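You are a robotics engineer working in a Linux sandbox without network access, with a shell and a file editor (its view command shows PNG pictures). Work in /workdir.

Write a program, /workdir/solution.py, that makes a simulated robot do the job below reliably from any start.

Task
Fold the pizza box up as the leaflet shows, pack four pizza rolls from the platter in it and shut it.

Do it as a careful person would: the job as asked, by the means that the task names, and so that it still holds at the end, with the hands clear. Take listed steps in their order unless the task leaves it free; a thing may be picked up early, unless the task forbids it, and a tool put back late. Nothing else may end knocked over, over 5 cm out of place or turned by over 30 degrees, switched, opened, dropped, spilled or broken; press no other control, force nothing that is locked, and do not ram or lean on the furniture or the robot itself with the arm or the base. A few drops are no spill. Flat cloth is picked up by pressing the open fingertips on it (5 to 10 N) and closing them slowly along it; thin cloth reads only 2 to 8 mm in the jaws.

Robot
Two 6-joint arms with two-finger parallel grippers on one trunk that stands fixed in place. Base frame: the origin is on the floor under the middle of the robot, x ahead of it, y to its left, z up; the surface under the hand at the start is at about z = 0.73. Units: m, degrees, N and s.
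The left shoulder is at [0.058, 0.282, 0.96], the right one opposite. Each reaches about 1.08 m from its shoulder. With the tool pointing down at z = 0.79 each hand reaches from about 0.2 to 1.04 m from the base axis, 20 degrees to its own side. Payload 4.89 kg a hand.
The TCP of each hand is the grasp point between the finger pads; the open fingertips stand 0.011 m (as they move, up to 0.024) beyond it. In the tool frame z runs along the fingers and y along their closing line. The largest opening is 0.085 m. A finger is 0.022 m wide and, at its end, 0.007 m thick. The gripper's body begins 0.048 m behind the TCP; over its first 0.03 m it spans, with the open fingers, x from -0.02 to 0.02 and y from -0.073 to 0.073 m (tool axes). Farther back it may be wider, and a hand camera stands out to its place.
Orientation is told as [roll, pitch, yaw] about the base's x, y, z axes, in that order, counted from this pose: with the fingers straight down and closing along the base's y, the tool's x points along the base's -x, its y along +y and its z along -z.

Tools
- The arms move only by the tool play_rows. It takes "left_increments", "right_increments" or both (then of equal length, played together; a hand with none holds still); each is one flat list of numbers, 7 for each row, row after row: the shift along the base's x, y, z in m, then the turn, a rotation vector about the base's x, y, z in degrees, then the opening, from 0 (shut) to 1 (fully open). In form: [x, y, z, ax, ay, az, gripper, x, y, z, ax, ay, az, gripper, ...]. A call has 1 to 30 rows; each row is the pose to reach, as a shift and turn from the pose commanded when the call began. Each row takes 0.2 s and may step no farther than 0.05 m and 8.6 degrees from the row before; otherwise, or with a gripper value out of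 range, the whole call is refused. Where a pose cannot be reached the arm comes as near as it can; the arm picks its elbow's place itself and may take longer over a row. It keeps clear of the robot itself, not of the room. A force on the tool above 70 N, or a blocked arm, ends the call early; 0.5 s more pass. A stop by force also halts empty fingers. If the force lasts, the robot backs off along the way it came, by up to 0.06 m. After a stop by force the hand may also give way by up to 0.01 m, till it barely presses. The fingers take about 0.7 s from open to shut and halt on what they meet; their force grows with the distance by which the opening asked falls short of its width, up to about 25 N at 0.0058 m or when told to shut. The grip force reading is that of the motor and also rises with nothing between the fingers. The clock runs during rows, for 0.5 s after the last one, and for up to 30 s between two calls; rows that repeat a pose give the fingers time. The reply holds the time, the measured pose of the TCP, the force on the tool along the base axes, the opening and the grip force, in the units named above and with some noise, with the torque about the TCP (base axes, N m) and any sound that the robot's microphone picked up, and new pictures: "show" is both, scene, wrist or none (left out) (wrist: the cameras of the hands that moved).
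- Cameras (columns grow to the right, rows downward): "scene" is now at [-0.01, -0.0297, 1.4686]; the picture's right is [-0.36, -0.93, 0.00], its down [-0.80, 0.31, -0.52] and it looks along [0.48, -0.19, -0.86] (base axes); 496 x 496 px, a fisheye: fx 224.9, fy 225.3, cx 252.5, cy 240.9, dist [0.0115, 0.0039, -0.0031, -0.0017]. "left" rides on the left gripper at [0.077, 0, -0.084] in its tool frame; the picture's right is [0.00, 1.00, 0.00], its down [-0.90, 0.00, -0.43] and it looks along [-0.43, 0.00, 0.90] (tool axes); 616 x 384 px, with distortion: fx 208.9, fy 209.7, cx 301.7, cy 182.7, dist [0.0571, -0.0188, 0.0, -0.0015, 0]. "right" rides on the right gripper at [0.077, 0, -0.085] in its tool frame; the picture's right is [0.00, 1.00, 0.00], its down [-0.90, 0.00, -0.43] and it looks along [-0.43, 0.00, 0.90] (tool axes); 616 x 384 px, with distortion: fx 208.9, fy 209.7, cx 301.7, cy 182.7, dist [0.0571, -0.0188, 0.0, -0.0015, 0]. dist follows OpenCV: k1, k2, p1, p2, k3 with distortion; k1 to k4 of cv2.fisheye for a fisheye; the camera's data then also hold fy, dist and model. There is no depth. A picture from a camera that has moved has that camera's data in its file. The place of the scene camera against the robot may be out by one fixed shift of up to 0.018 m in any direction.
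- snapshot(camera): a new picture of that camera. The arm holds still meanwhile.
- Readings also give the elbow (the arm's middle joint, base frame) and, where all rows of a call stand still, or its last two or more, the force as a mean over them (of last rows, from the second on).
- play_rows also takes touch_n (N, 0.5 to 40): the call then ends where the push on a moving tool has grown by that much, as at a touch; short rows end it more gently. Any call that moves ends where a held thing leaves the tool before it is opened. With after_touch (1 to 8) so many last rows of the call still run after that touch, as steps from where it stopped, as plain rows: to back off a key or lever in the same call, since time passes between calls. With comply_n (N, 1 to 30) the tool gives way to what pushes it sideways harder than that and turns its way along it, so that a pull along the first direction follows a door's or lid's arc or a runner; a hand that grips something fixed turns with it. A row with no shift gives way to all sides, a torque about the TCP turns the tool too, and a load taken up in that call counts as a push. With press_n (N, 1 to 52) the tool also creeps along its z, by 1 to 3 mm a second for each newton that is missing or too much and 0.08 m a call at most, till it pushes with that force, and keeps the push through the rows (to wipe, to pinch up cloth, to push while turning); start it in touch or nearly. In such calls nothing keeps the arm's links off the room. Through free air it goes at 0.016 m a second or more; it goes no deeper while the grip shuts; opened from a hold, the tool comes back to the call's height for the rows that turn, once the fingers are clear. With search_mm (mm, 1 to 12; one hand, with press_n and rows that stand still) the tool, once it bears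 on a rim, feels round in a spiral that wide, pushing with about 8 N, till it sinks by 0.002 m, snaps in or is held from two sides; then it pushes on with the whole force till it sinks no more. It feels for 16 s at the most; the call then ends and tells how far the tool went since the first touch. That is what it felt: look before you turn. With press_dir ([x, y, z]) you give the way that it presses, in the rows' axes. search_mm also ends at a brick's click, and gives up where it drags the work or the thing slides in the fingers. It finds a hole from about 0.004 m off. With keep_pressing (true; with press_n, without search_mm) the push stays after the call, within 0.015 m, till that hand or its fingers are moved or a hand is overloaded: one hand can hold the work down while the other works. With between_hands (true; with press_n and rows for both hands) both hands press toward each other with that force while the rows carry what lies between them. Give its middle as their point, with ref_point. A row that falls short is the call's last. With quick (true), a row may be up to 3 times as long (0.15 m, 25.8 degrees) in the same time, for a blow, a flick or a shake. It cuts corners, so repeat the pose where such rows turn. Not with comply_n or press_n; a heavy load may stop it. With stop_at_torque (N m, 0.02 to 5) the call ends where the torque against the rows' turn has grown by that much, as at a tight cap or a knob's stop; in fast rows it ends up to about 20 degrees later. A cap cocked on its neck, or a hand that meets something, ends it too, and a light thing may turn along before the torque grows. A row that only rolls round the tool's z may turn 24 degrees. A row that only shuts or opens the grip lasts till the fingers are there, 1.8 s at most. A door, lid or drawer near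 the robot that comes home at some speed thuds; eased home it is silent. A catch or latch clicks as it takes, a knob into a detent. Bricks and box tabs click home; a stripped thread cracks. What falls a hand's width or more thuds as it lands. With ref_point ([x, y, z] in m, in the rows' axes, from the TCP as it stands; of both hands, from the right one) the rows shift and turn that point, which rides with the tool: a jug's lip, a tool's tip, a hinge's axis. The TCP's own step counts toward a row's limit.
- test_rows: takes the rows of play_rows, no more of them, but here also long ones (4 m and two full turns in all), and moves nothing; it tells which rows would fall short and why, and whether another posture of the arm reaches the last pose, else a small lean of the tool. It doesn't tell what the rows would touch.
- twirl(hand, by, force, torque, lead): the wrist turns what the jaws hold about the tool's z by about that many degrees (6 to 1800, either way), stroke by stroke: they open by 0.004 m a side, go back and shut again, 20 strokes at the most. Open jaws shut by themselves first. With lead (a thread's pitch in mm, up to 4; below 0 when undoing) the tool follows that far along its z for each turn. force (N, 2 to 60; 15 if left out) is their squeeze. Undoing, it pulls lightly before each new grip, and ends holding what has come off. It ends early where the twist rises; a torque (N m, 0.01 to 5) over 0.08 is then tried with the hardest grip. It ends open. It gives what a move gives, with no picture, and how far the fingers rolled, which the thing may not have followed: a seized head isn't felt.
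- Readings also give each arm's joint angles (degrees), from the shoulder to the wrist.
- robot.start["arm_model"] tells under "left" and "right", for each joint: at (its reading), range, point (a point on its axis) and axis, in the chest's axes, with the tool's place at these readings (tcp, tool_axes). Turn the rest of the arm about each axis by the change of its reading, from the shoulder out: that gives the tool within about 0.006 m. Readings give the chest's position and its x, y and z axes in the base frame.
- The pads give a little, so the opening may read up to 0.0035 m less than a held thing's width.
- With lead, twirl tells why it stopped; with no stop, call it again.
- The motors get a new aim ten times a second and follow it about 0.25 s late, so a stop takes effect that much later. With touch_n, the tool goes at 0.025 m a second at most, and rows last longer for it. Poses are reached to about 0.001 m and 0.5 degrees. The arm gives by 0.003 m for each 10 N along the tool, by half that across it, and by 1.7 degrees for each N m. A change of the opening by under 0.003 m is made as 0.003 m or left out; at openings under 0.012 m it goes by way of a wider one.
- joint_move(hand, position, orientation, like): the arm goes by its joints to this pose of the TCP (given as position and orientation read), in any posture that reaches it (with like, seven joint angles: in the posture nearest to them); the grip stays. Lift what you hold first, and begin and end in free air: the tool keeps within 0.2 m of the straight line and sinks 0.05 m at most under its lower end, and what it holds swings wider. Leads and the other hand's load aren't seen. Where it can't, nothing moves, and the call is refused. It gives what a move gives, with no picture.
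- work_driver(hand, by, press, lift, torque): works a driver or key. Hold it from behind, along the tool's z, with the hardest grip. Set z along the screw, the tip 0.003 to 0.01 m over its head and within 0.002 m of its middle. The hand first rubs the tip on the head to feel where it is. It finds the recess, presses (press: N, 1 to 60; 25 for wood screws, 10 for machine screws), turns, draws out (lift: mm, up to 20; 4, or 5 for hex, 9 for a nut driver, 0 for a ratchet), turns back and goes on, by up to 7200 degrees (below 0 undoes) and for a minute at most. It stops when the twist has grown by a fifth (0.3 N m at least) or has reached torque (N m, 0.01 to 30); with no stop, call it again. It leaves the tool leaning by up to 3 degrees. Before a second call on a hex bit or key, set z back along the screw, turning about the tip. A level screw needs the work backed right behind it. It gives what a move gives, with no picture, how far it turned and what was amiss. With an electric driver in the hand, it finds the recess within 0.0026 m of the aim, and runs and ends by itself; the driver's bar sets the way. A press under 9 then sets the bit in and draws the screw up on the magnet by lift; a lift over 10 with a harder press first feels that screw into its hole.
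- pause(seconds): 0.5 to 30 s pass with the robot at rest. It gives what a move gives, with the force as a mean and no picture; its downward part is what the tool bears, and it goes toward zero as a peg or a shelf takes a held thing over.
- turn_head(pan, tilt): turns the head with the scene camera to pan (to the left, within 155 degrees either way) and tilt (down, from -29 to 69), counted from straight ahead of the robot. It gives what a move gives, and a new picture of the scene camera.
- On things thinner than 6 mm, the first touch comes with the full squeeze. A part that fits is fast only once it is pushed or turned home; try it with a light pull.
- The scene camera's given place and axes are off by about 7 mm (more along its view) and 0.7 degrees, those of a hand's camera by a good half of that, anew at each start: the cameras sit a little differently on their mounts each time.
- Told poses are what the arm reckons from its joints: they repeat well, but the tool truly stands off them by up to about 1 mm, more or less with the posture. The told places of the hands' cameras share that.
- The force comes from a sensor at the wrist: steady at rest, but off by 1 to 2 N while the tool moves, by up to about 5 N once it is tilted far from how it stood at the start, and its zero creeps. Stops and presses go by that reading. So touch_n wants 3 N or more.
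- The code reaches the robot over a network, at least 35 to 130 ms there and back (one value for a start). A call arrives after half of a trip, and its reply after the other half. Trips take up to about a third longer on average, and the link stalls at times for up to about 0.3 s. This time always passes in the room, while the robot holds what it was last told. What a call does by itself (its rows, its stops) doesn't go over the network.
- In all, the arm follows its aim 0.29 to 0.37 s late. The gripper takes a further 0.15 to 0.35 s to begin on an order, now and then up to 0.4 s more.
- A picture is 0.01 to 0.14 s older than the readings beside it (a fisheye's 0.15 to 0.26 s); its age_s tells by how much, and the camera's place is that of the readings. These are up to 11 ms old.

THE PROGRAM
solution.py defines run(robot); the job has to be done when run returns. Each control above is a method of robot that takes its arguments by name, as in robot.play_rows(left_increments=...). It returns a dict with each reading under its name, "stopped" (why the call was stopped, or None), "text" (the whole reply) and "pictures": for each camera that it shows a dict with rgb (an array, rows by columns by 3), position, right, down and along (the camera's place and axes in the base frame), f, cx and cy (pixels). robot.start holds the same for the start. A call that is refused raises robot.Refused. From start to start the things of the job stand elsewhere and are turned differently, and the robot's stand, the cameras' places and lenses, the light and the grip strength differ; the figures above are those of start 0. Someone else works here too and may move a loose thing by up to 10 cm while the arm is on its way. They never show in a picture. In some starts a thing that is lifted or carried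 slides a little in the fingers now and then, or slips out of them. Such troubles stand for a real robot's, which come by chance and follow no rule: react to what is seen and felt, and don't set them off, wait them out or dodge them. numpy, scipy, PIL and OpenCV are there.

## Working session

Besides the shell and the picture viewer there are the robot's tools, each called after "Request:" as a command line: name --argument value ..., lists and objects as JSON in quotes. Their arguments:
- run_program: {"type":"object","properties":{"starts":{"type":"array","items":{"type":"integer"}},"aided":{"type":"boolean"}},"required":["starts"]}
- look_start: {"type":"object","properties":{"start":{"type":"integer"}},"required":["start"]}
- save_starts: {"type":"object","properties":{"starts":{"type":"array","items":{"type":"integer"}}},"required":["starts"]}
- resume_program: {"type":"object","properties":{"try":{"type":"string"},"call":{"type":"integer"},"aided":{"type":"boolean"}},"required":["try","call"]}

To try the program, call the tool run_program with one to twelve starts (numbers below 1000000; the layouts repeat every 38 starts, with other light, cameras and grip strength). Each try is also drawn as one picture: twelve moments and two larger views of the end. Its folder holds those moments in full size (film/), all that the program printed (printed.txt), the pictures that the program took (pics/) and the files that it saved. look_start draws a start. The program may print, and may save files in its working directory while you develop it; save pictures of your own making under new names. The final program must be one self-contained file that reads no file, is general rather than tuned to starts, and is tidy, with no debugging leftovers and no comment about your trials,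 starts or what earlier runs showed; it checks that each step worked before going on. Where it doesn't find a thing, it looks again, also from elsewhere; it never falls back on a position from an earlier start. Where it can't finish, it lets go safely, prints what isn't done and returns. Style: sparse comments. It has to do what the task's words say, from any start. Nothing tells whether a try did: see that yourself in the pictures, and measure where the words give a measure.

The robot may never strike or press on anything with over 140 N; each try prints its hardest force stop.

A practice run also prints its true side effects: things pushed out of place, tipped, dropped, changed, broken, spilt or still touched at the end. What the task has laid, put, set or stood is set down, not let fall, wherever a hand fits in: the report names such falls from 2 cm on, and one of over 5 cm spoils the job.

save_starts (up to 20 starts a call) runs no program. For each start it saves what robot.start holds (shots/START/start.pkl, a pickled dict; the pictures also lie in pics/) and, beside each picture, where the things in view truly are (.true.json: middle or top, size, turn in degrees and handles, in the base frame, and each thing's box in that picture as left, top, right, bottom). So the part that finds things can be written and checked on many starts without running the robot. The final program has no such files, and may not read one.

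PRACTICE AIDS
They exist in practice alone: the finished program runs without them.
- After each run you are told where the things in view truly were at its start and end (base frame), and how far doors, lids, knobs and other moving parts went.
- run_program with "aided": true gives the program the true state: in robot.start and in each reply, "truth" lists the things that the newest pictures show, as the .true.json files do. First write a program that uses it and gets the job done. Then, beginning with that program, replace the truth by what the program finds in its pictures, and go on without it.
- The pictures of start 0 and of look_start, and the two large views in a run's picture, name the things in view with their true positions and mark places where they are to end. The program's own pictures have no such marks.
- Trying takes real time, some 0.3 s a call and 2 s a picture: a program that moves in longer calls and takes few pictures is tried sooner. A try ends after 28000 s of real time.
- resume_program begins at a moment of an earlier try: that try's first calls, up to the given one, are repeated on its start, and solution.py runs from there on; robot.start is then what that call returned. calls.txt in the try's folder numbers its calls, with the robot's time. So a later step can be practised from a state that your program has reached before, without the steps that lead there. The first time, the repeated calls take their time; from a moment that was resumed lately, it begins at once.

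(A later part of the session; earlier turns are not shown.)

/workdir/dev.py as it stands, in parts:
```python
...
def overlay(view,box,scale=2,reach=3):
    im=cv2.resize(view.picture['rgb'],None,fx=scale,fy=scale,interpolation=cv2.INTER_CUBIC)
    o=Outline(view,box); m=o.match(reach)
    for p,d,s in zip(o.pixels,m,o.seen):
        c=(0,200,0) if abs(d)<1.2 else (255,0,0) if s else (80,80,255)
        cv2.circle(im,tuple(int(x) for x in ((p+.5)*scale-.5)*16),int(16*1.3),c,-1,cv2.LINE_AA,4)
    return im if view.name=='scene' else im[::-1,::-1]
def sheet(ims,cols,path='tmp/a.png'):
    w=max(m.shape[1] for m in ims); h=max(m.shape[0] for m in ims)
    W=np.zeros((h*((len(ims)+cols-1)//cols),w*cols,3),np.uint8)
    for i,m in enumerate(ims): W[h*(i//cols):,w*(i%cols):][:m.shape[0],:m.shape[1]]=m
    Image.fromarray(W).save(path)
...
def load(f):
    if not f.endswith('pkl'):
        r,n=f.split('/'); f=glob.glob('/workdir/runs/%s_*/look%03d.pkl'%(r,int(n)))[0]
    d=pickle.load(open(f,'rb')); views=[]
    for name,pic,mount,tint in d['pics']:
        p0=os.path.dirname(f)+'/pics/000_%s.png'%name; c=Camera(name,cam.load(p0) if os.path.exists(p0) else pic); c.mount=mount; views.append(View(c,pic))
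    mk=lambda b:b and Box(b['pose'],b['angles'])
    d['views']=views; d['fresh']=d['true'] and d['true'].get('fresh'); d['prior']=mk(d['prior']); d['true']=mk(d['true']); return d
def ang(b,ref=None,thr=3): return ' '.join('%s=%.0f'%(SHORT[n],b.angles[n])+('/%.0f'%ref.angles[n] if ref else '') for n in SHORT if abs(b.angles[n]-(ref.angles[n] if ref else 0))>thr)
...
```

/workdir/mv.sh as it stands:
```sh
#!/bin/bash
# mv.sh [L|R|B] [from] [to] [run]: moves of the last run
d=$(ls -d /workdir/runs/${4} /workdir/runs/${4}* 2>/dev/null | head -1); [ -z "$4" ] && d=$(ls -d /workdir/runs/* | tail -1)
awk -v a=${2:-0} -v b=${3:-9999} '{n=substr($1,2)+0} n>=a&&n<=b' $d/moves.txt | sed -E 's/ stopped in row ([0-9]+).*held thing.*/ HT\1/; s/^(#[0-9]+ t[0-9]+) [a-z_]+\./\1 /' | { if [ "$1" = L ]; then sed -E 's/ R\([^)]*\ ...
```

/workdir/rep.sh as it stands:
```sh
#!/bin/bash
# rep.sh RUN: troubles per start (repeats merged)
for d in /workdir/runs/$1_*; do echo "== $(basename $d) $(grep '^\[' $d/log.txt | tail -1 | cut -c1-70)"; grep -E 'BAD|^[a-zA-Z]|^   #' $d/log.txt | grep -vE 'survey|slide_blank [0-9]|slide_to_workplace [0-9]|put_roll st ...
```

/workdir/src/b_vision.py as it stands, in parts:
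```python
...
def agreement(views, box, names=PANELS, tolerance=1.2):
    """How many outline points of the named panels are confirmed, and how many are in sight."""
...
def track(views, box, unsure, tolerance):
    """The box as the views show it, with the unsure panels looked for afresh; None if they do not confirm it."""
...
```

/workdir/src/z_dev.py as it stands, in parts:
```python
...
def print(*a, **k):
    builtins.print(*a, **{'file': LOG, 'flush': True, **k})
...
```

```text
truly, at the start (base frame, m): pizza box middle [0.406, 0.333, 0.731], turned 179.0 degrees; pizza roll middle [0.548, 0.672, 0.745], turned -127.0 degrees; pizza box inside top [0.406, 0.331, 0.733], turned 179.0 degrees; pizza roll middle [0.457, 0.668, 0.745], turned 93.0 degrees; pizza roll middle [0.46, 0.584, 0.745], turned 163.0 degrees; pizza roll middle [0.552, 0.588, 0.745], turned -57.0 degrees; pizza box left lid wing middle [0.506, 0.099, 0.731], turned to 0.0 degrees (shut 90.0, open 0.0); pizza box left back ear middle [0.517, 0.215, 0.731], turned to 0.0 degrees (shut 90.0, open 0.0); pizza box lid middle [0.404, 0.103, 0.731], turned to 0.0 degrees (shut 90.0, open 0.0); pizza box lid flap middle [0.403, -0.004, 0.731], turned to 0.0 degrees (shut 90.0, open 0.0); pizza box back wall middle [0.405, 0.215, 0.731], turned to -0.0 degrees (shut 90.0, open 0.0); pizza box inner wall middle [0.408, 0.507, 0.731], turned to 0.0 degrees (shut 90.0, open 0.0); pizza box wall top middle [0.408, 0.479, 0.731], turned to -0.0 degrees (shut 90.0, open 0.0); pizza box front wall middle [0.408, 0.45, 0.731], turned to -0.0 degrees (shut 90.0, open 0.0); pizza box left side middle [0.519, 0.331, 0.731], turned to 0.0 degrees (shut 90.0, open 0.0); pizza box left front ear middle [0.52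, 0.449, 0.731], turned to -0.0 degrees (shut 90.0, open 0.0)
truly, at the end (base frame, m): pizza box inside top [0.445, 0.127, 0.733], turned -174.0 degrees; pizza box wall top middle [0.436, 0.217, 0.783], turned to 81.4 degrees (shut 90.0, open 0.0); pizza box back wall middle [0.454, 0.038, 0.757], turned to 90.5 degrees (shut 90.0, open 0.0); pizza box front wall middle [0.436, 0.22, 0.757], turned to 89.5 degrees (shut 90.0, open 0.0); pizza box inner wall middle [0.437, 0.213, 0.758], turned to 97.8 degrees (shut 90.0, open 0.0); pizza box lid middle [0.445, 0.124, 0.781], turned to 90.4 degrees (shut 90.0, open 0.0); pizza box right lid wing middle [0.363, 0.119, 0.761], turned to 87.9 degrees (shut 90.0, open 0.0); pizza box left lid wing middle [0.528, 0.135, 0.761], turned to 87.9 degrees (shut 90.0, open 0.0); pizza box right side middle [0.359, 0.12, 0.757], turned to 89.3 degrees (shut 90.0, open 0.0); pizza box left side middle [0.531, 0.137, 0.757], turned to 89.3 degrees (shut 90.0, open 0.0); pizza box leaflet middle [0.832, 0.281, 0.863], turned -102.0 degrees; platter middle [0.504, 0.628, 0.735], turned -87.0 degrees
truly, parts that move: pizza box left lid wing turns from 90 (shut) to 0 (open) degrees: 0 at the start, 0 to 115 on the way, 87.9 at the end; pizza box left back ear turns from 90 (shut) to 0 (open) degrees: 0 at the start, -27.9 to 150.3 on the way, 90 at the end; pizza box lid turns from 90 (shut) to 0 (open) degrees: 0 at the start, -1.3 to 90.4 on the way, 90.4 at the end; pizza box lid flap turns from 90 (shut) to 0 (open) degrees: 0 at the start, 0 to 172 on the way, 102.6 at the end; pizza box back wall turns from 90 (shut) to 0 (open) degrees: -0 at the start, -0 to 90.5 on the way, 90.5 at the end; pizza box inner wall turns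 from 90 (shut) to 0 (open) degrees: 0 at the start, -2.6 to 108.6 on the way, 97.8 at the end; pizza box wall top turns from 90 (shut) to 0 (open) degrees: -0 at the start, -0 to 149.7 on the way, 81.4 at the end; pizza box front wall turns from 90 (shut) to 0 (open) degrees: -0 at the start, -0 to 90.5 on the way, 89.5 at the end
ALL DONE

start 224: the program ran to its end; ended at 673 s after 330 calls; force stops 0; side effects: none; picture: runs/063_start224/film.png
truly, at the start (base frame, m): pizza box middle [0.588, 0.254, 0.731], turned -160.0 degrees; pizza roll middle [0.646, 0.583, 0.745], turned -58.0 degrees; pizza box inside top [0.589, 0.252, 0.733], turned -160.0 degrees; pizza roll middle [0.554, 0.58, 0.745], turned 162.0 degrees; pizza roll middle [0.551, 0.664, 0.745], turned 92.0 degrees; pizza roll middle [0.643, 0.667, 0.745], turned -128.0 degrees; pizza box right back ear middle [0.522, 0.106, 0.731], turned to 0.0 degrees (shut 90.0, open 0.0); pizza box back wall middle [0.628, 0.143, 0.731], turned to -0.0 degrees (shut 90.0, open 0.0); pizza box right lid wing middle [0.57, 0.0, 0.731], turned to 0.0 degrees (shut 90.0, open 0.0); pizza box lid middle [0.665, 0.038, 0.731], turned to 0.0 degrees (shut 90.0, open 0.0); pizza box right side middle [0.482, 0.216, 0.731], turned to 0.0 degrees (shut 90.0, open 0.0); pizza box left back ear middle [0.733, 0.181, 0.731], turned to 0.0 degrees (shut 90.0, open 0.0); pizza box left lid wing middle [0.762, 0.069, 0.731], turned to 0.0 degrees (shut 90.0, open 0.0); platter middle [0.598, 0.623, 0.735], turned -88.0 degrees; pizza box lid flap middle [0.701, -0.063, 0.731], turned to 0.0 degrees (shut 90.0, open 0.0); pizza box left side middle [0.694, 0.291, 0.731], turned to 0.0 degrees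 (shut 90.0, open 0.0)
truly, at the end (base frame, m): pizza box wall top middle [0.558, 0.2, 0.783], turned to 80.9 degrees (shut 90.0, open 0.0); pizza box front wall middle [0.559, 0.204, 0.757], turned to 89.5 degrees (shut 90.0, open 0.0); pizza box inner wall middle [0.557, 0.197, 0.758], turned to 98.2 degrees (shut 90.0, open 0.0); pizza box back wall middle [0.508, 0.028, 0.757], turned to 90.5 degrees (shut 90.0, open 0.0); pizza box lid middle [0.532, 0.111, 0.781], turned to 90.5 degrees (shut 90.0, open 0.0); pizza box left lid wing middle [0.612, 0.091, 0.761], turned to 88.0 degrees (shut 90.0, open 0.0); pizza box right lid wing middle [0.453, 0.137, 0.761], turned to 88.0 degrees (shut 90.0, open 0.0); pizza box left side middle [0.616, 0.091, 0.757], turned to 90.0 degrees (shut 90.0, open 0.0); pizza box right side middle [0.45, 0.139, 0.757], turned to 90.0 degrees (shut 90.0, open 0.0); pizza box leaflet middle [0.872, 0.336, 0.863], turned -87.0 degrees; platter middle [0.598, 0.623, 0.735], turned -88.0 degrees
truly, parts that move: pizza box right back ear turns from 90 (shut) to 0 (open) degrees: 0 at the start, -44 to 151.6 on the way, 90 at the end; pizza box back wall turns from 90 (shut) to 0 (open) degrees: -0 at the start, -0.1 to 90.5 on the way, 90.5 at the end; pizza box right lid wing turns from 90 (shut) to 0 (open) degrees: 0 at the start, 0 to 114.4 on the way, 88 at the end; pizza box lid turns from 90 (shut) to 0 (open) degrees: 0 at the start, -1.9 to 90.5 on the way, 90.5 at the end; pizza box right side turns from 90 (shut) to 0 (open) degrees: 0 at the start, 0 to 150.7 on the way, 90 at the end; pizza box left back ear turns from 90 (shut) to 0 (open) degrees: 0 at the start, -27.9 to 150.9 on the way, 90 at the end; pizza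 box left lid wing turns from 90 (shut) to 0 (open) degrees: 0 at the start, 0 to 110.6 on the way, 88 at the end; pizza box lid flap turns from 90 (shut) to 0 (open) degrees: 0 at the start, 0 to 172 on the way, 102.6 at the end
ALL DONE

start 221: the program ran to its end; ended at 744 s after 376 calls; force stops 0; side effects: none; picture: runs/063_start221/film.png
truly, at the start (base frame, m): pizza box middle [0.675, -0.243, 0.731], turned 96.0 degrees; pizza roll middle [0.97, -0.077, 0.745], turned -100.0 degrees; pizza box inside top [0.673, -0.244, 0.733], turned 96.0 degrees; pizza roll middle [1.024, -0.013, 0.745], turned -170.0 degrees; pizza roll middle [0.954, 0.046, 0.745], turned 50.0 degrees; pizza roll middle [0.9, -0.018, 0.745], turned 120.0 degrees; pizza box left side middle [0.685, -0.355, 0.731], turned to -0.0 degrees (shut 90.0, open 0.0); pizza box left back ear middle [0.569, -0.366, 0.731], turned to 0.0 degrees (shut 90.0, open 0.0); pizza box left front ear middle [0.802, -0.344, 0.731], turned to -0.0 degrees (shut 90.0, open 0.0); pizza box back wall middle [0.558, -0.255, 0.731], turned to -0.0 degrees (shut 90.0, open 0.0); pizza box left lid wing middle [0.453, -0.367, 0.731], turned to 0.0 degrees (shut 90.0, open 0.0); pizza box front wall middle [0.791, -0.232, 0.731], turned to -0.0 degrees (shut 90.0, open 0.0); pizza box lid middle [0.446, -0.266, 0.731], turned to -0.0 degrees (shut 90.0, open 0.0); pizza box wall top middle [0.82, -0.229, 0.731], turned to -0.0 degrees (shut 90.0, open 0.0); pizza box inner wall middle [0.848, -0.227, 0.731], turned to 0.0 degrees (shut 90.0, open 0.0); pizza box right side middle [0.664, -0.132, 0.731], turned to 0.0 degrees (shut 90.0, open 0.0)
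truly, at the end (base frame, m): pizza box wall top middle [0.725, -0.071, 0.783], turned to 81.1 degrees (shut 90.0, open 0.0); pizza box back wall middle [0.62, -0.217, 0.757], turned to 90.5 degrees (shut 90.0, open 0.0); pizza box front wall middle [0.726, -0.068, 0.757], turned to 89.5 degrees (shut 90.0, open 0.0); pizza box inner wall middle [0.722, -0.074, 0.758], turned to 98.0 degrees (shut 90.0, open 0.0); pizza box lid flap middle [0.718, -0.08, 0.759], turned to 102.6 degrees (shut 90.0, open 0.0); pizza box lid middle [0.67, -0.147, 0.781], turned to 90.4 degrees (shut 90.0, open 0.0); pizza box right lid wing middle [0.605, -0.096, 0.761], turned to 88.0 degrees (shut 90.0, open 0.0); pizza box left lid wing middle [0.74, -0.192, 0.761], turned to 87.9 degrees (shut 90.0, open 0.0); pizza box right side middle [0.603, -0.093, 0.757], turned to 90.0 degrees (shut 90.0, open 0.0); pizza box left side middle [0.744, -0.193, 0.757], turned to 89.7 degrees (shut 90.0, open 0.0); platter middle [0.962, -0.015, 0.735], turned -130.0 degrees; pizza box leaflet middle [1.004, -0.399, 0.863], turned -138.0 degrees
truly, parts that move: pizza box left side turns from 90 (shut) to 0 (open) degrees: -0 at the start, -0 to 148.3 on the way, 89.7 at the end; pizza box left back ear turns from 90 (shut) to 0 (open) degrees: 0 at the start, -34.1 to 153.7 on the way, 90 at the end; pizza box left front ear turns from 90 (shut) to 0 (open) degrees: -0 at the start, -34.2 to 150.1 on the way, 89.6 at the end; pizza box back wall turns from 90 (shut) to 0 (open) degrees: -0 at the start, -0.2 to 90.5 on the way, 90.5 at the end; pizza box left lid wing turns from 90 (shut) to 0 (open) degrees: 0 at the start, 0 to 115.1 on the way, 87.9 at the end; pizza box front wall turns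 from 90 (shut) to 0 (open) degrees: -0 at the start, -0 to 90.5 on the way, 89.5 at the end; pizza box lid turns from 90 (shut) to 0 (open) degrees: -0 at the start, -1.1 to 90.4 on the way, 90.4 at the end; pizza box wall top turns from 90 (shut) to 0 (open) degrees: -0 at the start, -0 to 148.7 on the way, 81.1 at the end
ALL DONE

start 218: the program ran to its end; ended at 733 s after 364 calls; force stops 0; side effects: none; picture: runs/063_start218/film.png
truly, at the start (base frame, m): pizza box middle [0.685, -0.147, 0.731], turned 158.0 degrees; pizza roll middle [1.011, 0.103, 0.745], turned -105.0 degrees; pizza box inside top [0.684, -0.148, 0.733], turned 158.0 degrees; pizza roll middle [1.07, 0.163, 0.745], turned -175.0 degrees; pizza roll middle [1.005, 0.228, 0.745], turned 45.0 degrees; pizza roll middle [0.946, 0.168, 0.745], turned 115.0 degrees; pizza box back wall middle [0.64, -0.255, 0.731], turned to -0.0 degrees (shut 90.0, open 0.0); pizza box left back ear middle [0.743, -0.297, 0.731], turned to 0.0 degrees (shut 90.0, open 0.0); pizza box left side middle [0.788, -0.19, 0.731], turned to 0.0 degrees (shut 90.0, open 0.0); pizza box right back ear middle [0.536, -0.212, 0.731], turned to 0.0 degrees (shut 90.0, open 0.0); pizza box lid middle [0.597, -0.359, 0.731], turned to 0.0 degrees (shut 90.0, open 0.0); pizza box left lid wing middle [0.69, -0.401, 0.731], turned to 0.0 degrees (shut 90.0, open 0.0); pizza box right side middle [0.581, -0.104, 0.731], turned to 0.0 degrees (shut 90.0, open 0.0); pizza box right lid wing middle [0.501, -0.323, 0.731], turned to 0.0 degrees (shut 90.0, open 0.0); pizza box front wall middle [0.729, -0.038, 0.731], turned to -0.0 degrees (shut 90.0, open 0.0); pizza box left front ear middle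 [0.833, -0.081, 0.731], turned to -0.0 degrees (shut 90.0, open 0.0)
truly, at the end (base frame, m): pizza box wall top middle [0.674, -0.013, 0.783], turned to 81.2 degrees (shut 90.0, open 0.0); pizza box front wall middle [0.676, -0.01, 0.757], turned to 89.5 degrees (shut 90.0, open 0.0); pizza box back wall middle [0.585, -0.169, 0.757], turned to 90.5 degrees (shut 90.0, open 0.0); pizza box inner wall middle [0.672, -0.016, 0.758], turned to 97.9 degrees (shut 90.0, open 0.0); pizza box lid middle [0.628, -0.094, 0.781], turned to 90.6 degrees (shut 90.0, open 0.0); pizza box left lid wing middle [0.702, -0.132, 0.761], turned to 87.9 degrees (shut 90.0, open 0.0); pizza box right lid wing middle [0.558, -0.05, 0.761], turned to 87.9 degrees (shut 90.0, open 0.0); pizza box left side middle [0.706, -0.133, 0.757], turned to 89.3 degrees (shut 90.0, open 0.0); pizza box right side middle [0.555, -0.047, 0.757], turned to 89.7 degrees (shut 90.0, open 0.0); platter middle [1.008, 0.165, 0.735], turned -135.0 degrees
truly, parts that move: pizza box back wall turns from 90 (shut) to 0 (open) degrees: -0 at the start, -0 to 90.5 on the way, 90.5 at the end; pizza box left back ear turns from 90 (shut) to 0 (open) degrees: 0 at the start, -27.9 to 151.8 on the way, 90 at the end; pizza box left side turns from 90 (shut) to 0 (open) degrees: 0 at the start, 0 to 146.5 on the way, 89.3 at the end; pizza box right back ear turns from 90 (shut) to 0 (open) degrees: 0 at the start, -44.6 to 150.9 on the way, 90 at the end; pizza box lid turns from 90 (shut) to 0 (open) degrees: 0 at the start, -1.1 to 90.6 on the way, 90.6 at the end; pizza box left lid wing turns from 90 (shut) to 0 (open) degrees: 0 at the start, 0 to 112 on the way, 87.9 at the end; pizza box right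 side turns from 90 (shut) to 0 (open) degrees: 0 at the start, 0 to 150.9 on the way, 89.7 at the end; pizza box right lid wing turns from 90 (shut) to 0 (open) degrees: 0 at the start, 0 to 114.5 on the way, 87.9 at the end
ALL DONE

start 213: the program ran to its end; ended at 721 s after 382 calls; force stops 0; side effects: none; picture: runs/063_start213/film.png
truly, at the start (base frame, m): pizza box middle [0.676, -0.211, 0.731], turned 118.0 degrees; pizza roll middle [0.932, 0.028, 0.745], turned 176.0 degrees; pizza box inside top [0.674, -0.212, 0.733], turned 118.0 degrees; pizza roll middle [0.878, 0.102, 0.745], turned 36.0 degrees; pizza roll middle [0.864, -0.022, 0.745], turned -114.0 degrees; pizza roll middle [0.81, 0.052, 0.745], turned 106.0 degrees; pizza box left back ear middle [0.625, -0.365, 0.731], turned to 0.0 degrees (shut 90.0, open 0.0); pizza box left side middle [0.728, -0.31, 0.731], turned to 0.0 degrees (shut 90.0, open 0.0); pizza box left lid wing middle [0.518, -0.41, 0.731], turned to 0.0 degrees (shut 90.0, open 0.0); pizza box back wall middle [0.572, -0.266, 0.731], turned to -0.0 degrees (shut 90.0, open 0.0); pizza box lid middle [0.473, -0.318, 0.731], turned to 0.0 degrees (shut 90.0, open 0.0); pizza box leaflet middle [0.932, -0.398, 0.863], turned -132.0 degrees; pizza box left front ear middle [0.832, -0.255, 0.731], turned to -0.0 degrees (shut 90.0, open 0.0); pizza box right back ear middle [0.52, -0.167, 0.731], turned to 0.0 degrees (shut 90.0, open 0.0); pizza box lid flap middle [0.378, -0.369, 0.731], turned to 0.0 degrees (shut 90.0, open 0.0); pizza box right lid wing middle [0.422, -0.23, 0.731], turned to 0.0 degrees (shut 90.0, open 0.0)
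truly, at the end (base frame, m): pizza box wall top middle [0.728, -0.06, 0.783], turned to 81.3 degrees (shut 90.0, open 0.0); pizza box front wall middle [0.73, -0.058, 0.757], turned to 89.5 degrees (shut 90.0, open 0.0); pizza box inner wall middle [0.726, -0.064, 0.758], turned to 97.8 degrees (shut 90.0, open 0.0); pizza box back wall middle [0.625, -0.207, 0.757], turned to 90.5 degrees (shut 90.0, open 0.0); pizza box lid middle [0.675, -0.136, 0.781], turned to 90.5 degrees (shut 90.0, open 0.0); pizza box left lid wing middle [0.744, -0.182, 0.761], turned to 87.9 degrees (shut 90.0, open 0.0); pizza box left side middle [0.748, -0.183, 0.757], turned to 89.8 degrees (shut 90.0, open 0.0); pizza box right side middle [0.607, -0.083, 0.757], turned to 89.9 degrees (shut 90.0, open 0.0); platter middle [0.871, 0.04, 0.735], turned -144.0 degrees; pizza box leaflet middle [0.932, -0.398, 0.863], turned -132.0 degrees
truly, parts that move: pizza box left back ear turns from 90 (shut) to 0 (open) degrees: 0 at the start, -27.9 to 152.1 on the way, 90 at the end; pizza box left side turns from 90 (shut) to 0 (open) degrees: 0 at the start, 0 to 146.8 on the way, 89.8 at the end; pizza box left lid wing turns from 90 (shut) to 0 (open) degrees: 0 at the start, 0 to 114 on the way, 87.9 at the end; pizza box back wall turns from 90 (shut) to 0 (open) degrees: -0 at the start, -0.4 to 90.5 on the way, 90.5 at the end; pizza box lid turns from 90 (shut) to 0 (open) degrees: 0 at the start, -1.2 to 90.5 on the way, 90.5 at the end; pizza box left front ear turns from 90 (shut) to 0 (open) degrees: -0 at the start, -27.9 to 150.2 on the way, 89.6 at the end; pizza box right back ear turns from 90 (shut) to 0 (open) degrees: 0 at the start, -40.6 to 154.3 on the way, 90.1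 at the end; pizza box lid flap turns from 90 (shut) to 0 (open) degrees: 0 at the start, 0 to 172 on the way, 102.6 at the end
ALL DONE

start 201: the program ran to its end; ended at 672 s after 342 calls; force stops 0; side effects: none; picture: runs/063_start201/film.png
truly, at the start (base frame, m): pizza box middle [0.69, -0.25, 0.731], turned 142.0 degrees; pizza roll middle [0.774, 0.049, 0.745], turned 106.0 degrees; pizza box inside top [0.688, -0.251, 0.733], turned 142.0 degrees; pizza roll middle [0.842, 0.099, 0.745], turned 36.0 degrees; pizza roll middle [0.896, 0.025, 0.745], turned 176.0 degrees; pizza roll middle [0.828, -0.025, 0.745], turned -114.0 degrees; pizza box back wall middle [0.617, -0.342, 0.731], turned to -0.0 degrees (shut 90.0, open 0.0); pizza box left back ear middle [0.706, -0.41, 0.731], turned to 0.0 degrees (shut 90.0, open 0.0); pizza box left side middle [0.778, -0.319, 0.731], turned to 0.0 degrees (shut 90.0, open 0.0); pizza box right back ear middle [0.529, -0.273, 0.731], turned to 0.0 degrees (shut 90.0, open 0.0); pizza box lid middle [0.548, -0.43, 0.731], turned to 0.0 degrees (shut 90.0, open 0.0); pizza box left lid wing middle [0.627, -0.496, 0.731], turned to 0.0 degrees (shut 90.0, open 0.0); pizza box right side middle [0.601, -0.18, 0.731], turned to 0.0 degrees (shut 90.0, open 0.0); pizza box front wall middle [0.762, -0.157, 0.731], turned to -0.0 degrees (shut 90.0, open 0.0); pizza box right lid wing middle [0.466, -0.37, 0.731], turned to 0.0 degrees (shut 90.0, open 0.0); pizza box left front ear middle [0.85, -0.226, 0.731], turned to -0.0 degrees (shut 90.0, open 0.0)
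truly, at the end (base frame, m): pizza box wall top middle [0.712, -0.047, 0.783], turned to 80.7 degrees (shut 90.0, open 0.0); pizza box back wall middle [0.613, -0.197, 0.757], turned to 90.5 degrees (shut 90.0, open 0.0); pizza box front wall middle [0.714, -0.044, 0.757], turned to 89.5 degrees (shut 90.0, open 0.0); pizza box inner wall middle [0.71, -0.05, 0.758], turned to 98.4 degrees (shut 90.0, open 0.0); pizza box lid middle [0.661, -0.125, 0.781], turned to 90.3 degrees (shut 90.0, open 0.0); pizza box right lid wing middle [0.593, -0.076, 0.761], turned to 87.9 degrees (shut 90.0, open 0.0); pizza box left lid wing middle [0.731, -0.168, 0.761], turned to 87.9 degrees (shut 90.0, open 0.0); pizza box right side middle [0.591, -0.073, 0.757], turned to 89.3 degrees (shut 90.0, open 0.0); pizza box left side middle [0.735, -0.169, 0.757], turned to 89.3 degrees (shut 90.0, open 0.0); platter middle [0.835, 0.037, 0.735], turned -144.0 degrees; pizza box leaflet middle [0.999, -0.387, 0.863], turned -116.0 degrees
truly, parts that move: pizza box back wall turns from 90 (shut) to 0 (open) degrees: -0 at the start, -0.2 to 90.5 on the way, 90.5 at the end; pizza box left back ear turns from 90 (shut) to 0 (open) degrees: 0 at the start, -29.1 to 150.9 on the way, 90 at the end; pizza box left side turns from 90 (shut) to 0 (open) degrees: 0 at the start, 0 to 147.1 on the way, 89.3 at the end; pizza box right back ear turns from 90 (shut) to 0 (open) degrees: 0 at the start, -30.7 to 150.8 on the way, 90 at the end; pizza box lid turns from 90 (shut) to 0 (open) degrees: 0 at the start, -1.4 to 90.3 on the way, 90.3 at the end; pizza box left lid wing turns from 90 (shut) to 0 (open) degrees: 0 at the start, 0 to 114.8 on the way, 87.9 at the end; pizza box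 right side turns from 90 (shut) to 0 (open) degrees: 0 at the start, 0 to 147.5 on the way, 89.3 at the end; pizza box front wall turns from 90 (shut) to 0 (open) degrees: -0 at the start, -0 to 90.5 on the way, 89.5 at the end
ALL DONE

start 202: the program ran to its end; ended at 753 s after 394 calls; force stops 0; side effects: none; picture: runs/063_start202/film.png
truly, at the start (base frame, m): pizza box middle [0.435, 0.255, 0.731], turned -169.0 degrees; pizza roll middle [0.507, 0.668, 0.745], turned 93.0 degrees; pizza box inside top [0.435, 0.254, 0.733], turned -169.0 degrees; pizza roll middle [0.599, 0.672, 0.745], turned -127.0 degrees; pizza roll middle [0.511, 0.584, 0.745], turned 163.0 degrees; pizza roll middle [0.603, 0.588, 0.745], turned -57.0 degrees; pizza box lid middle [0.48, 0.031, 0.731], turned to 0.0 degrees (shut 90.0, open 0.0); pizza box inner wall middle [0.401, 0.427, 0.731], turned to 0.0 degrees (shut 90.0, open 0.0); pizza box right lid wing middle [0.381, 0.007, 0.731], turned to 0.0 degrees (shut 90.0, open 0.0); pizza box back wall middle [0.458, 0.14, 0.731], turned to -0.0 degrees (shut 90.0, open 0.0); pizza box wall top middle [0.406, 0.399, 0.731], turned to -0.0 degrees (shut 90.0, open 0.0); pizza box left lid wing middle [0.581, 0.047, 0.731], turned to 0.0 degrees (shut 90.0, open 0.0); pizza box lid flap middle [0.501, -0.075, 0.731], turned to 0.0 degrees (shut 90.0, open 0.0); pizza box front wall middle [0.412, 0.37, 0.731], turned to -0.0 degrees (shut 90.0, open 0.0); pizza box right back ear middle [0.348, 0.119, 0.731], turned to 0.0 degrees (shut 90.0, open 0.0); platter middle [0.555, 0.628, 0.735], turned -87.0 degrees
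truly, at the end (base frame, m): pizza box wall top middle [0.481, 0.145, 0.783], turned to 79.2 degrees (shut 90.0, open 0.0); pizza box back wall middle [0.464, -0.034, 0.757], turned to 90.5 degrees (shut 90.0, open 0.0); pizza box front wall middle [0.481, 0.148, 0.757], turned to 89.5 degrees (shut 90.0, open 0.0); pizza box inner wall middle [0.481, 0.141, 0.759], turned to 99.9 degrees (shut 90.0, open 0.0); pizza box lid middle [0.472, 0.052, 0.782], turned to 90.1 degrees (shut 90.0, open 0.0); pizza box left lid wing middle [0.555, 0.047, 0.762], turned to 87.8 degrees (shut 90.0, open 0.0); pizza box left side middle [0.559, 0.048, 0.757], turned to 89.3 degrees (shut 90.0, open 0.0); pizza box right side middle [0.386, 0.065, 0.757], turned to 89.3 degrees (shut 90.0, open 0.0); pizza box leaflet middle [0.811, 0.324, 0.863], turned -102.0 degrees
truly, parts that move: pizza box lid turns from 90 (shut) to 0 (open) degrees: 0 at the start, -1.6 to 90.1 on the way, 90.1 at the end; pizza box inner wall turns from 90 (shut) to 0 (open) degrees: 0 at the start, -0.3 to 108.7 on the way, 99.9 at the end; pizza box right lid wing turns from 90 (shut) to 0 (open) degrees: 0 at the start, 0 to 117.5 on the way, 87.9 at the end; pizza box back wall turns from 90 (shut) to 0 (open) degrees: -0 at the start, -0 to 90.5 on the way, 90.5 at the end; pizza box wall top turns from 90 (shut) to 0 (open) degrees: -0 at the start, -0 to 97.9 on the way, 79.2 at the end; pizza box left lid wing turns from 90 (shut) to 0 (open) degrees: 0 at the start, 0 to 111.7 on the way, 87.8 at the end; pizza box lid flap turns from 90 (shut) to 0 (open) degrees: 0 at the start, 0 to 172 on the way, 102.6 at the end; pizza box front wall turns from 90 (shut) to 0 (open) degrees: -0 at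 the start, -0 to 90.5 on the way, 89.5 at the end
ALL DONE

start 191: the program ran to its end; ended at 719 s after 363 calls; force stops 0; side effects: none; picture: runs/063_start191/film.png
truly, at the start (base frame, m): pizza box middle [0.491, 0.332, 0.731], turned 172.0 degrees; pizza roll middle [0.573, 0.671, 0.745], turned -129.0 degrees; pizza box inside top [0.491, 0.33, 0.733], turned 172.0 degrees; pizza roll middle [0.481, 0.669, 0.745], turned 91.0 degrees; pizza roll middle [0.483, 0.585, 0.745], turned 161.0 degrees; pizza roll middle [0.575, 0.587, 0.745], turned -59.0 degrees; pizza box lid middle [0.459, 0.105, 0.731], turned to 0.0 degrees (shut 90.0, open 0.0); pizza box lid flap middle [0.444, -0.002, 0.731], turned to 0.0 degrees (shut 90.0, open 0.0); pizza box left lid wing middle [0.56, 0.087, 0.731], turned to 0.0 degrees (shut 90.0, open 0.0); pizza box right lid wing middle [0.358, 0.116, 0.731], turned to 0.0 degrees (shut 90.0, open 0.0); platter middle [0.528, 0.628, 0.735], turned -89.0 degrees; pizza box back wall middle [0.475, 0.216, 0.731], turned to -0.0 degrees (shut 90.0, open 0.0); pizza box inner wall middle [0.516, 0.505, 0.731], turned to 0.0 degrees (shut 90.0, open 0.0); pizza box wall top middle [0.512, 0.476, 0.731], turned to -0.0 degrees (shut 90.0, open 0.0); pizza box left back ear middle [0.586, 0.2, 0.731], turned to 0.0 degrees (shut 90.0, open 0.0); pizza box right front ear middle [0.397, 0.464, 0.731], turned to -0.0 degrees (shut 90.0, open 0.0)
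truly, at the end (base frame, m): pizza box wall top middle [0.461, 0.165, 0.783], turned to 80.5 degrees (shut 90.0, open 0.0); pizza box back wall middle [0.458, -0.015, 0.757], turned to 90.5 degrees (shut 90.0, open 0.0); pizza box front wall middle [0.461, 0.168, 0.757], turned to 89.5 degrees (shut 90.0, open 0.0); pizza box inner wall middle [0.461, 0.161, 0.758], turned to 98.6 degrees (shut 90.0, open 0.0); pizza box lid flap middle [0.461, 0.153, 0.76], turned to 102.6 degrees (shut 90.0, open 0.0); pizza box lid middle [0.459, 0.072, 0.781], turned to 90.3 degrees (shut 90.0, open 0.0); pizza box right lid wing middle [0.377, 0.076, 0.761], turned to 88.0 degrees (shut 90.0, open 0.0); pizza box left lid wing middle [0.542, 0.074, 0.761], turned to 87.9 degrees (shut 90.0, open 0.0); pizza box right side middle [0.373, 0.078, 0.757], turned to 90.0 degrees (shut 90.0, open 0.0); pizza box left side middle [0.546, 0.075, 0.757], turned to 89.8 degrees (shut 90.0, open 0.0); pizza box leaflet middle [0.873, 0.295, 0.863], turned -98.0 degrees
truly, parts that move: pizza box lid turns from 90 (shut) to 0 (open) degrees: 0 at the start, -1.2 to 90.3 on the way, 90.3 at the end; pizza box lid flap turns from 90 (shut) to 0 (open) degrees: 0 at the start, 0 to 172 on the way, 102.6 at the end; pizza box left lid wing turns from 90 (shut) to 0 (open) degrees: 0 at the start, 0 to 113.6 on the way, 87.9 at the end; pizza box right lid wing turns from 90 (shut) to 0 (open) degrees: 0 at the start, 0 to 113.3 on the way, 88 at the end; pizza box back wall turns from 90 (shut) to 0 (open) degrees: -0 at the start, -0 to 90.5 on the way, 90.5 at the end; pizza box inner wall turns from 90 (shut) to 0 (open) degrees: 0 at the start, 0 to 108.6 on the way, 98.6 at the end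; pizza box wall top turns from 90 (shut) to 0 (open) degrees: -0 at the start, -0 to 137.9 on the way, 80.5 at the end; pizza box left back ear turns from 90 (shut) to 0 (open) degrees: 0 at the start, -30.5 to 151.9 on the way, 90 at the end
ALL DONE

start 222: the program ran to its end; ended at 695 s after 342 calls; force stops 0; side effects: none; picture: runs/063_start222/film.png
truly, at the start (base frame, m): pizza box middle [0.419, 0.348, 0.731], turned 180.0 degrees; pizza roll middle [0.446, 0.636, 0.745], turned 160.0 degrees; pizza box inside top [0.419, 0.347, 0.733], turned 180.0 degrees; pizza roll middle [0.538, 0.636, 0.745], turned -60.0 degrees; pizza roll middle [0.538, 0.72, 0.745], turned -130.0 degrees; pizza roll middle [0.446, 0.72, 0.745], turned 90.0 degrees; pizza box lid middle [0.418, 0.119, 0.731], turned to 0.0 degrees (shut 90.0, open 0.0); pizza box left lid wing middle [0.52, 0.115, 0.731], turned to 0.0 degrees (shut 90.0, open 0.0); pizza box lid flap middle [0.417, 0.012, 0.731], turned to 0.0 degrees (shut 90.0, open 0.0); pizza box back wall middle [0.418, 0.231, 0.731], turned to -0.0 degrees (shut 90.0, open 0.0); pizza box right lid wing middle [0.316, 0.116, 0.731], turned to 0.0 degrees (shut 90.0, open 0.0); pizza box left back ear middle [0.53, 0.231, 0.731], turned to 0.0 degrees (shut 90.0, open 0.0); pizza box right back ear middle [0.306, 0.232, 0.731], turned to 0.0 degrees (shut 90.0, open 0.0); platter middle [0.492, 0.678, 0.735], turned -90.0 degrees; pizza box left side middle [0.531, 0.348, 0.731], turned to 0.0 degrees (shut 90.0, open 0.0); pizza box inner wall middle [0.42, 0.523, 0.731], turned to 0.0 degrees (shut 90.0, open 0.0)
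truly, at the end (base frame, m): pizza box wall top middle [0.457, 0.17, 0.783], turned to 80.7 degrees (shut 90.0, open 0.0); pizza box back wall middle [0.461, -0.01, 0.757], turned to 90.5 degrees (shut 90.0, open 0.0); pizza box front wall middle [0.457, 0.173, 0.757], turned to 89.5 degrees (shut 90.0, open 0.0); pizza box inner wall middle [0.457, 0.166, 0.758], turned to 98.4 degrees (shut 90.0, open 0.0); pizza box lid middle [0.459, 0.077, 0.781], turned to 90.3 degrees (shut 90.0, open 0.0); pizza box right lid wing middle [0.376, 0.078, 0.761], turned to 87.9 degrees (shut 90.0, open 0.0); pizza box left lid wing middle [0.542, 0.081, 0.761], turned to 87.9 degrees (shut 90.0, open 0.0); pizza box right side middle [0.372, 0.079, 0.757], turned to 89.3 degrees (shut 90.0, open 0.0); pizza box left side middle [0.546, 0.083, 0.757], turned to 89.6 degrees (shut 90.0, open 0.0)
truly, parts that move: pizza box lid turns from 90 (shut) to 0 (open) degrees: 0 at the start, -1.4 to 90.3 on the way, 90.3 at the end; pizza box left lid wing turns from 90 (shut) to 0 (open) degrees: 0 at the start, 0 to 113.2 on the way, 87.9 at the end; pizza box lid flap turns from 90 (shut) to 0 (open) degrees: 0 at the start, 0 to 172 on the way, 102.6 at the end; pizza box back wall turns from 90 (shut) to 0 (open) degrees: -0 at the start, -0 to 90.5 on the way, 90.5 at the end; pizza box right lid wing turns from 90 (shut) to 0 (open) degrees: 0 at the start, 0 to 113.6 on the way, 87.9 at the end; pizza box left back ear turns from 90 (shut) to 0 (open) degrees: 0 at the start, -27.9 to 151.2 on the way, 90 at the end; pizza box right back ear turns from 90 (shut) to 0 (open) degrees: 0 at the start, -34.7 to 152.4 on the way, 90 at the end; pizza box left side turns from 90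 (shut) to 0 (open) degrees: 0 at the start, 0 to 146.8 on the way, 89.6 at the end
ALL DONE
```

```bash
cd /workdir; cp -r src src_063; ./rep.sh 063 140 | grep -v 'hold [0-9].*FL=' 
```

```text
== 063_start180 [16] #351 t671 shut the lid [  0.641  -0.082 150.82 ]
ALL DONE #364 t707
== 063_start183 [16] #377 t734 shut the lid [  0.679  -0.137 143.801]
  #60 t112 inspect 111/124 err -0.7 -0.5 -0.2 RBE=8/-21 RFE=-16/-21 RS=88/134 BAD 0.4s
raise the right side: a side does not stay up
ALL DONE #390 t770
== 063_start191 [16] #350 t682 shut the lid [  0.459   0.077 179.135]
fold the left wing: the card slipped off the finger
  #249 t499 raise_lid 97/121 err -0.2 -2.2 -0.1 LBE=82/89 RBE=80/88 FL=68/92 BAD 1.4s
   #295 put_roll.carry_roll touch 5
   #313 put_roll.carry_roll touch 5
ALL DONE #363 t719
== 063_start201 [16] #329 t633 shut the lid [  0.662  -0.119 146.327]
ALL DONE #342 t672
== 063_start202 [16] #381 t717 shut the lid [   0.473    0.057 -185.465]
fold in the right front ear: an ear does not stay in
raise the front wall: the card slipped off the finger
  #161 t293 raise_front 117/143 err -0.8 -1.4 -0.4 RBE=84/88 IW=6/11 WT=72/17 FW=0/47 BAD 0.6s
raise the front wall: the front wall does not stay up
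  #168 t306 look_again 410/448 err -0.8 0.3 -0.0 IW=32/11 WT=50/17 FW=36/47 BAD 0.6s
ALL DONE #394 t752
== 063_start203 [16] #323 t639 shut the lid [  0.662  -0.107 147.388]
ALL DONE #336 t676
== 063_start213 [16] #369 t685 shut the lid [  0.677  -0.132 144.668]
ALL DONE #382 t721
== 063_start214 [16] #316 t658 shut the lid [   0.444    0.13  -174.469]
   #279 put_roll.carry_roll touch 5
ALL DONE #329 t695
== 063_start218 [16] #351 t696 shut the lid [  0.632  -0.089 150.217]
  #223 t468 raise_lid 117/142 err -0.5 2.0 -0.2 FL=67/93 BAD 1.5s
ALL DONE #364 t733
== 063_start221 [16] #363 t708 shut the lid [  0.673  -0.142 144.288]
   #288 put_roll.carry_roll touch 5
ALL DONE #376 t744
== 063_start222 [16] #329 t657 shut the lid [   0.458    0.082 -178.606]
   #310 put_roll.carry_roll touch 5
ALL DONE #342 t695
== 063_start224 [16] #317 t633 shut the lid [   0.534    0.115 -196.027]
   #244 put_roll.carry_roll touch 5
   #298 put_roll.carry_roll touch 5
ALL DONE #330 t673
```

View /workdir/runs/063_start202/film.png

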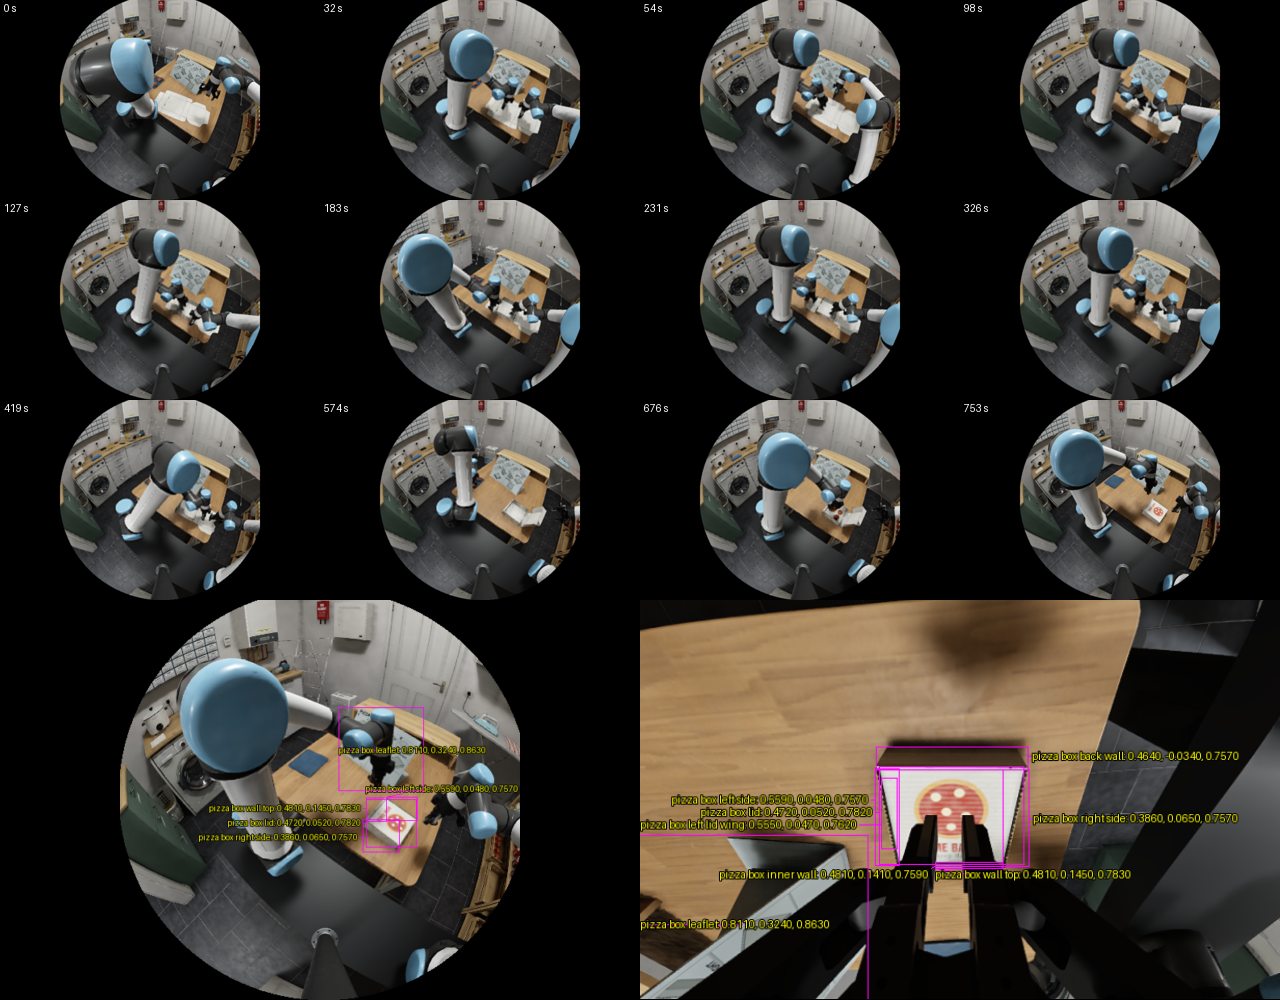

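```bash
cd /workdir; sed -n '/raise the right side/,/right back ear/p' runs/063_start183/log.txt | cut -c1-150; sed -n '/right front ear/,/raise the back wall/p' runs/063_start202/log.txt | cut -c1-150; ./mv.sh B 47 70 063_start183 | cut -c1-170; ./mv.sh L 136 161 063_start202 | cut -c1-150
```

```text
[2] #46 t78 raise the right side [  0.612  -0.192 150.001]
  #60 t112 inspect 111/124 err -0.7 -0.5 -0.2 RBE=8/-21 RFE=-16/-21 RS=88/134 BAD 0.4s
raise the right side: a side does not stay up
  #68 t125 look_again 336/337 err -0.7 -0.3 -0.3 RBE=-20/-21 RFE=-20/-21 RS=88/88 0.4s
[3] #68 t125 fold in the left back ear [  0.611  -0.191 150.23 ]
  #71 t128 hold 226/230 err -0.5 -0.2 -0.3 0.2s
  #75 t132 hold 168/169 err -0.6 -0.1 -0.3 0.2s
  #84 t150 inspect 143/148 err -1.1 -0.2 -0.3 LBE=87/88 0.2s
[4] #84 t150 fold in the right back ear [  0.612  -0.191 150.111]
[6] #95 t167 fold in the right front ear [   0.451    0.124 -175.077]
  #104 t185 inspect 158/168 err -0.3 0.3 -0.4 RFE=87/88 0.3s
fold in the right front ear: an ear does not stay in
  #112 t197 look_again 387/400 err -0.6 0.5 -0.1 RFE=86/88 0.2s
  #115 t200 hold 262/284 err -0.8 0.4 -0.1 RFE=85/88 0.2s
  #119 t205 hold 176/192 err -0.3 0.5 -0.3 RFE=85/88 0.2s
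  #128 t224 inspect 160/170 err -0.5 0.7 -0.2 RFE=90/90 0.2s
[7] #128 t224 raise the front wall [   0.452    0.124 -174.913]
raise the front wall: the card slipped off the finger
  #144 t255 look_again 388/401 err -0.4 0.4 -0.1 IW=6/-0 WT=8/13 FW=0/0 0.5s
  #147 t258 hold 258/282 err -0.7 -0.1 -0.2 IW=6/-0 WT=8/13 FW=0/0 0.8s
  #151 t263 hold 173/191 err -0.2 0.0 -0.4 IW=6/-0 WT=8/13 FW=0/0 0.7s
  #161 t293 raise_front 117/143 err -0.8 -1.4 -0.4 RBE=84/88 IW=6/11 WT=72/17 FW=0/47 BAD 0.6s
raise the front wall: the front wall does not stay up
  #168 t306 look_again 410/448 err -0.8 0.3 -0.0 IW=32/11 WT=50/17 FW=36/47 BAD 0.6s
  #171 t309 hold 190/222 err -1.2 -0.8 -0.2 IW=2/11 WT=43/17 FW=37/47 0.7s
  #175 t313 hold 105/126 err -0.4 -1.4 -0.3 IW=2/11 WT=44/17 FW=37/47 0.6s
[8] #175 t313 roll the front wall over [   0.451    0.128 -174.684]
  #187 t341 roll_over 94/100 err -0.6 -1.8 -0.4 FW=90/90 0.7s
[9] #187 t341 raise the back wall [   0.452    0.129 -174.567]
#47 t81 travel L(-0.1 -34.6 6.1) F(6.9 -0.1 39.4) g42.4 f9.7 R(119.6 -0.1 66.9) F(0.0 0.0 0.0) g50.0
#48 t82 press L(1.6 -34.4 5.9) F(-1.0 0.1 38.7) g42.4 f9.2 R(119.4 0.1 67.0) F(0.0 0.1 -0.2) g50.0
#49 t84 prise L(1.6 -34.4 5.8) F(-0.5 -0.1 38.6) g42.0 f8.5 R(119.3 0.1 8.8) F(-0.2 -0.2 0.0) g50.0
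#50 t86 prise L(1.6 -34.4 5.8) F(-0.6 -0.3 38.6) g42.0 f8.9 R(119.5 -0.2 1.2) F(0.4 0.2 4.6) g50.4
#51 t88 prise L(1.7 -34.4 5.8) F(-0.9 0.0 38.2) g42.0 f8.4 R(111.6 -0.1 0.6) F(14.6 0.6 4.2) g51.7
#52 t90 prise L(1.6 -34.4 5.8) F(-1.1 -0.4 38.3) g42.0 f8.6 R(111.6 -0.3 10.9) F(4.3 0.9 -2.0) g50.0 HT6
#53 t93 prise L(1.6 -34.4 5.8) F(-1.2 -0.1 38.2) g42.0 f9.1 R(97.2 0.1 50.9) F(11.0 1.1 4.7) g50.8
#54 t94 prise L(1.4 -34.4 5.8) F(-1.2 0.0 38.3) g42.0 f8.8 R(122.4 0.4 48.5) F(0.3 0.3 -0.5) g49.1
#55 t100 bend L(1.5 -34.5 5.8) F(-1.4 -0.5 38.0) g42.0 f8.6 R(29.3 45.1 25.3) F(9.5 1.9 14.9) g51.2
#56 t107 wait L(1.5 -34.5 5.8) F(-0.7 -0.5 37.6) g42.0 f8.1 R(27.6 45.3 22.4) F(5.5 2.3 9.0) g50.4
#57 t110 fold L(1.4 -34.6 5.8) F(-1.0 -0.5 38.5) g42.0 f9.0 R(86.2 45.2 83.2) F(-0.1 0.2 -0.6) g49.1
#58 t112 travel L(1.5 -34.6 5.8) F(-1.1 -0.4 38.6) g42.0 f7.7 R(-1.2 75.0 120.9) F(-0.3 0.1 -0.4) g49.1
#61 t114 grip L(3.0 -33.8 5.8) F(-1.2 -0.3 38.7) g42.0 f8.5 R(0.3 76.8 123.4) F(-0.6 0.1 -0.5) g61.2
#62 t116 back_off L(3.0 -33.8 5.8) F(-0.8 -0.4 38.9) g42.0 f8.0 R(1.0 90.7 202.2) F(-0.6 -0.1 -0.7) g61.2
#63 t117 let_go L(8.8 -33.0 24.6) F(0.7 -0.6 1.1) g39.2 f0.0 R(0.5 90.5 201.4) F(-0.6 0.0 -0.8) g61.2 HT5
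#64 t119 grip L(8.8 -33.8 26.4) F(0.6 -0.7 1.2) g51.2 f0.0 R(0.5 90.5 201.4) F(-0.7 -0.0 -0.8) g61.2
#65 t121 back_off L(9.3 -66.2 99.1) F(0.9 -0.2 1.4) g51.2 f0.0 R(0.4 90.4 201.4) F(-0.6 -0.1 -0.7) g61.2
#66 t125 travel L(0.2 -79.6 267.0) F(0.2 -0.3 0.9) g15.3 f0.1 R(-0.0 179.0 266.4) F(-0.6 -0.4 -0.4) g14.4
#69 t128 travel L(-0.1 -34.7 89.5) F(0.6 -0.3 1.8) g40.0 f0.0 R(0.2 135.3 120.0) F(-0.4 -0.0 -0.3) g50.4
#136 t242 grip L(-0.4 -184.7 52.4) F(-1.7 -0.1 -0.6) g61.9 f0.2
#137 t244 back_off L(-0.5 -210.5 127.6) F(-1.5 -0.7 -1.4) g61.9 f0.0
#138 t245 let_go L(-0.4 -210.4 127.7) F(-1.3 -0.7 -1.2) g61.9 f0.1 HT4
#139 t246 let_go L(-0.5 -210.5 127.6) F(-1.6 -0.9 -1.1) g61.9 f0.0
#140 t248 grip L(-0.5 -210.5 127.6) F(-1.4 -0.8 -1.2) g61.9 f0.1
#141 t250 back_off L(-0.5 -210.4 127.6) F(-1.5 -0.8 -1.2) g61.9 f0.1
#142 t255 travel L(0.6 -80.0 266.4) F(-0.7 -1.0 -0.2) g15.1 f0.1
#145 t258 travel L(0.2 -134.2 120.1) F(-1.1 -0.9 -0.6) g50.0 f0.1
#148 t261 hold L(0.8 -133.8 120.2) F(-1.0 -1.2 -0.9) g50.0 f0.0
#149 t263 press L(1.2 -133.6 120.5) F(-0.8 -1.0 -0.6) g50.0 f0.1
#152 t269 travel L(-0.0 -183.5 83.7) F(-2.8 -0.3 -1.5) g50.0 f0.1
#153 t275 bend L(-1.2 -90.7 35.7) F(4.8 -24.4 33.3) g53.3 f10.0
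#154 t277 wait L(-1.4 -90.6 35.7) F(4.6 -24.0 33.6) g53.3 f10.9
#155 t282 raise_front L(-0.0 -141.7 32.8) F(-0.1 11.0 0.6) g3.2 f30.4
#156 t286 raise_front L(-0.3 -84.9 86.3) F(0.2 -5.6 -9.9) g2.9 f30.9
#157 t289 wait L(-0.4 -84.8 86.4) F(-0.5 -5.7 -9.3) g2.9 f30.7
#158 t291 raise_front L(-0.2 -110.4 79.3) F(0.9 -0.9 0.4) g85.3 f0.0
#159 t293 raise_front L(-0.3 -109.8 139.3) F(1.9 -1.1 0.0) g85.3 f0.0
```

```bash
cd /workdir; export OMP_NUM_THREADS=1; cat > t26.py <<'E'
from dev import *
ims=[]
for f,name in (('runs/063_start202/look104.pkl',('ear',1,-1)),('runs/063_start183/look060.pkl',('side',1))):
    d=load(f); g=track(d['views'],d['prior'],set(d['names']),2.0)
    print(ang(g),[agreement([v],g,[name],2) for v in d['views']])
    for v in d['views']: ims.append(overlay(v,g,scale=2))
ims=[cv2.resize(m,None,fx=.75,fy=.75,interpolation=cv2.INTER_AREA) for m in ims]
sheet(ims,2)
E
python3 t26.py
```

```text
LBE=88 RBE=87 LFE=86 RFE=87 LS=87 RS=90 [(4, 4), (0, 1)]
LBE=-13 RBE=8 LFE=-13 RFE=-16 LS=88 RS=88 [(0, 0), (0, 4)]
```

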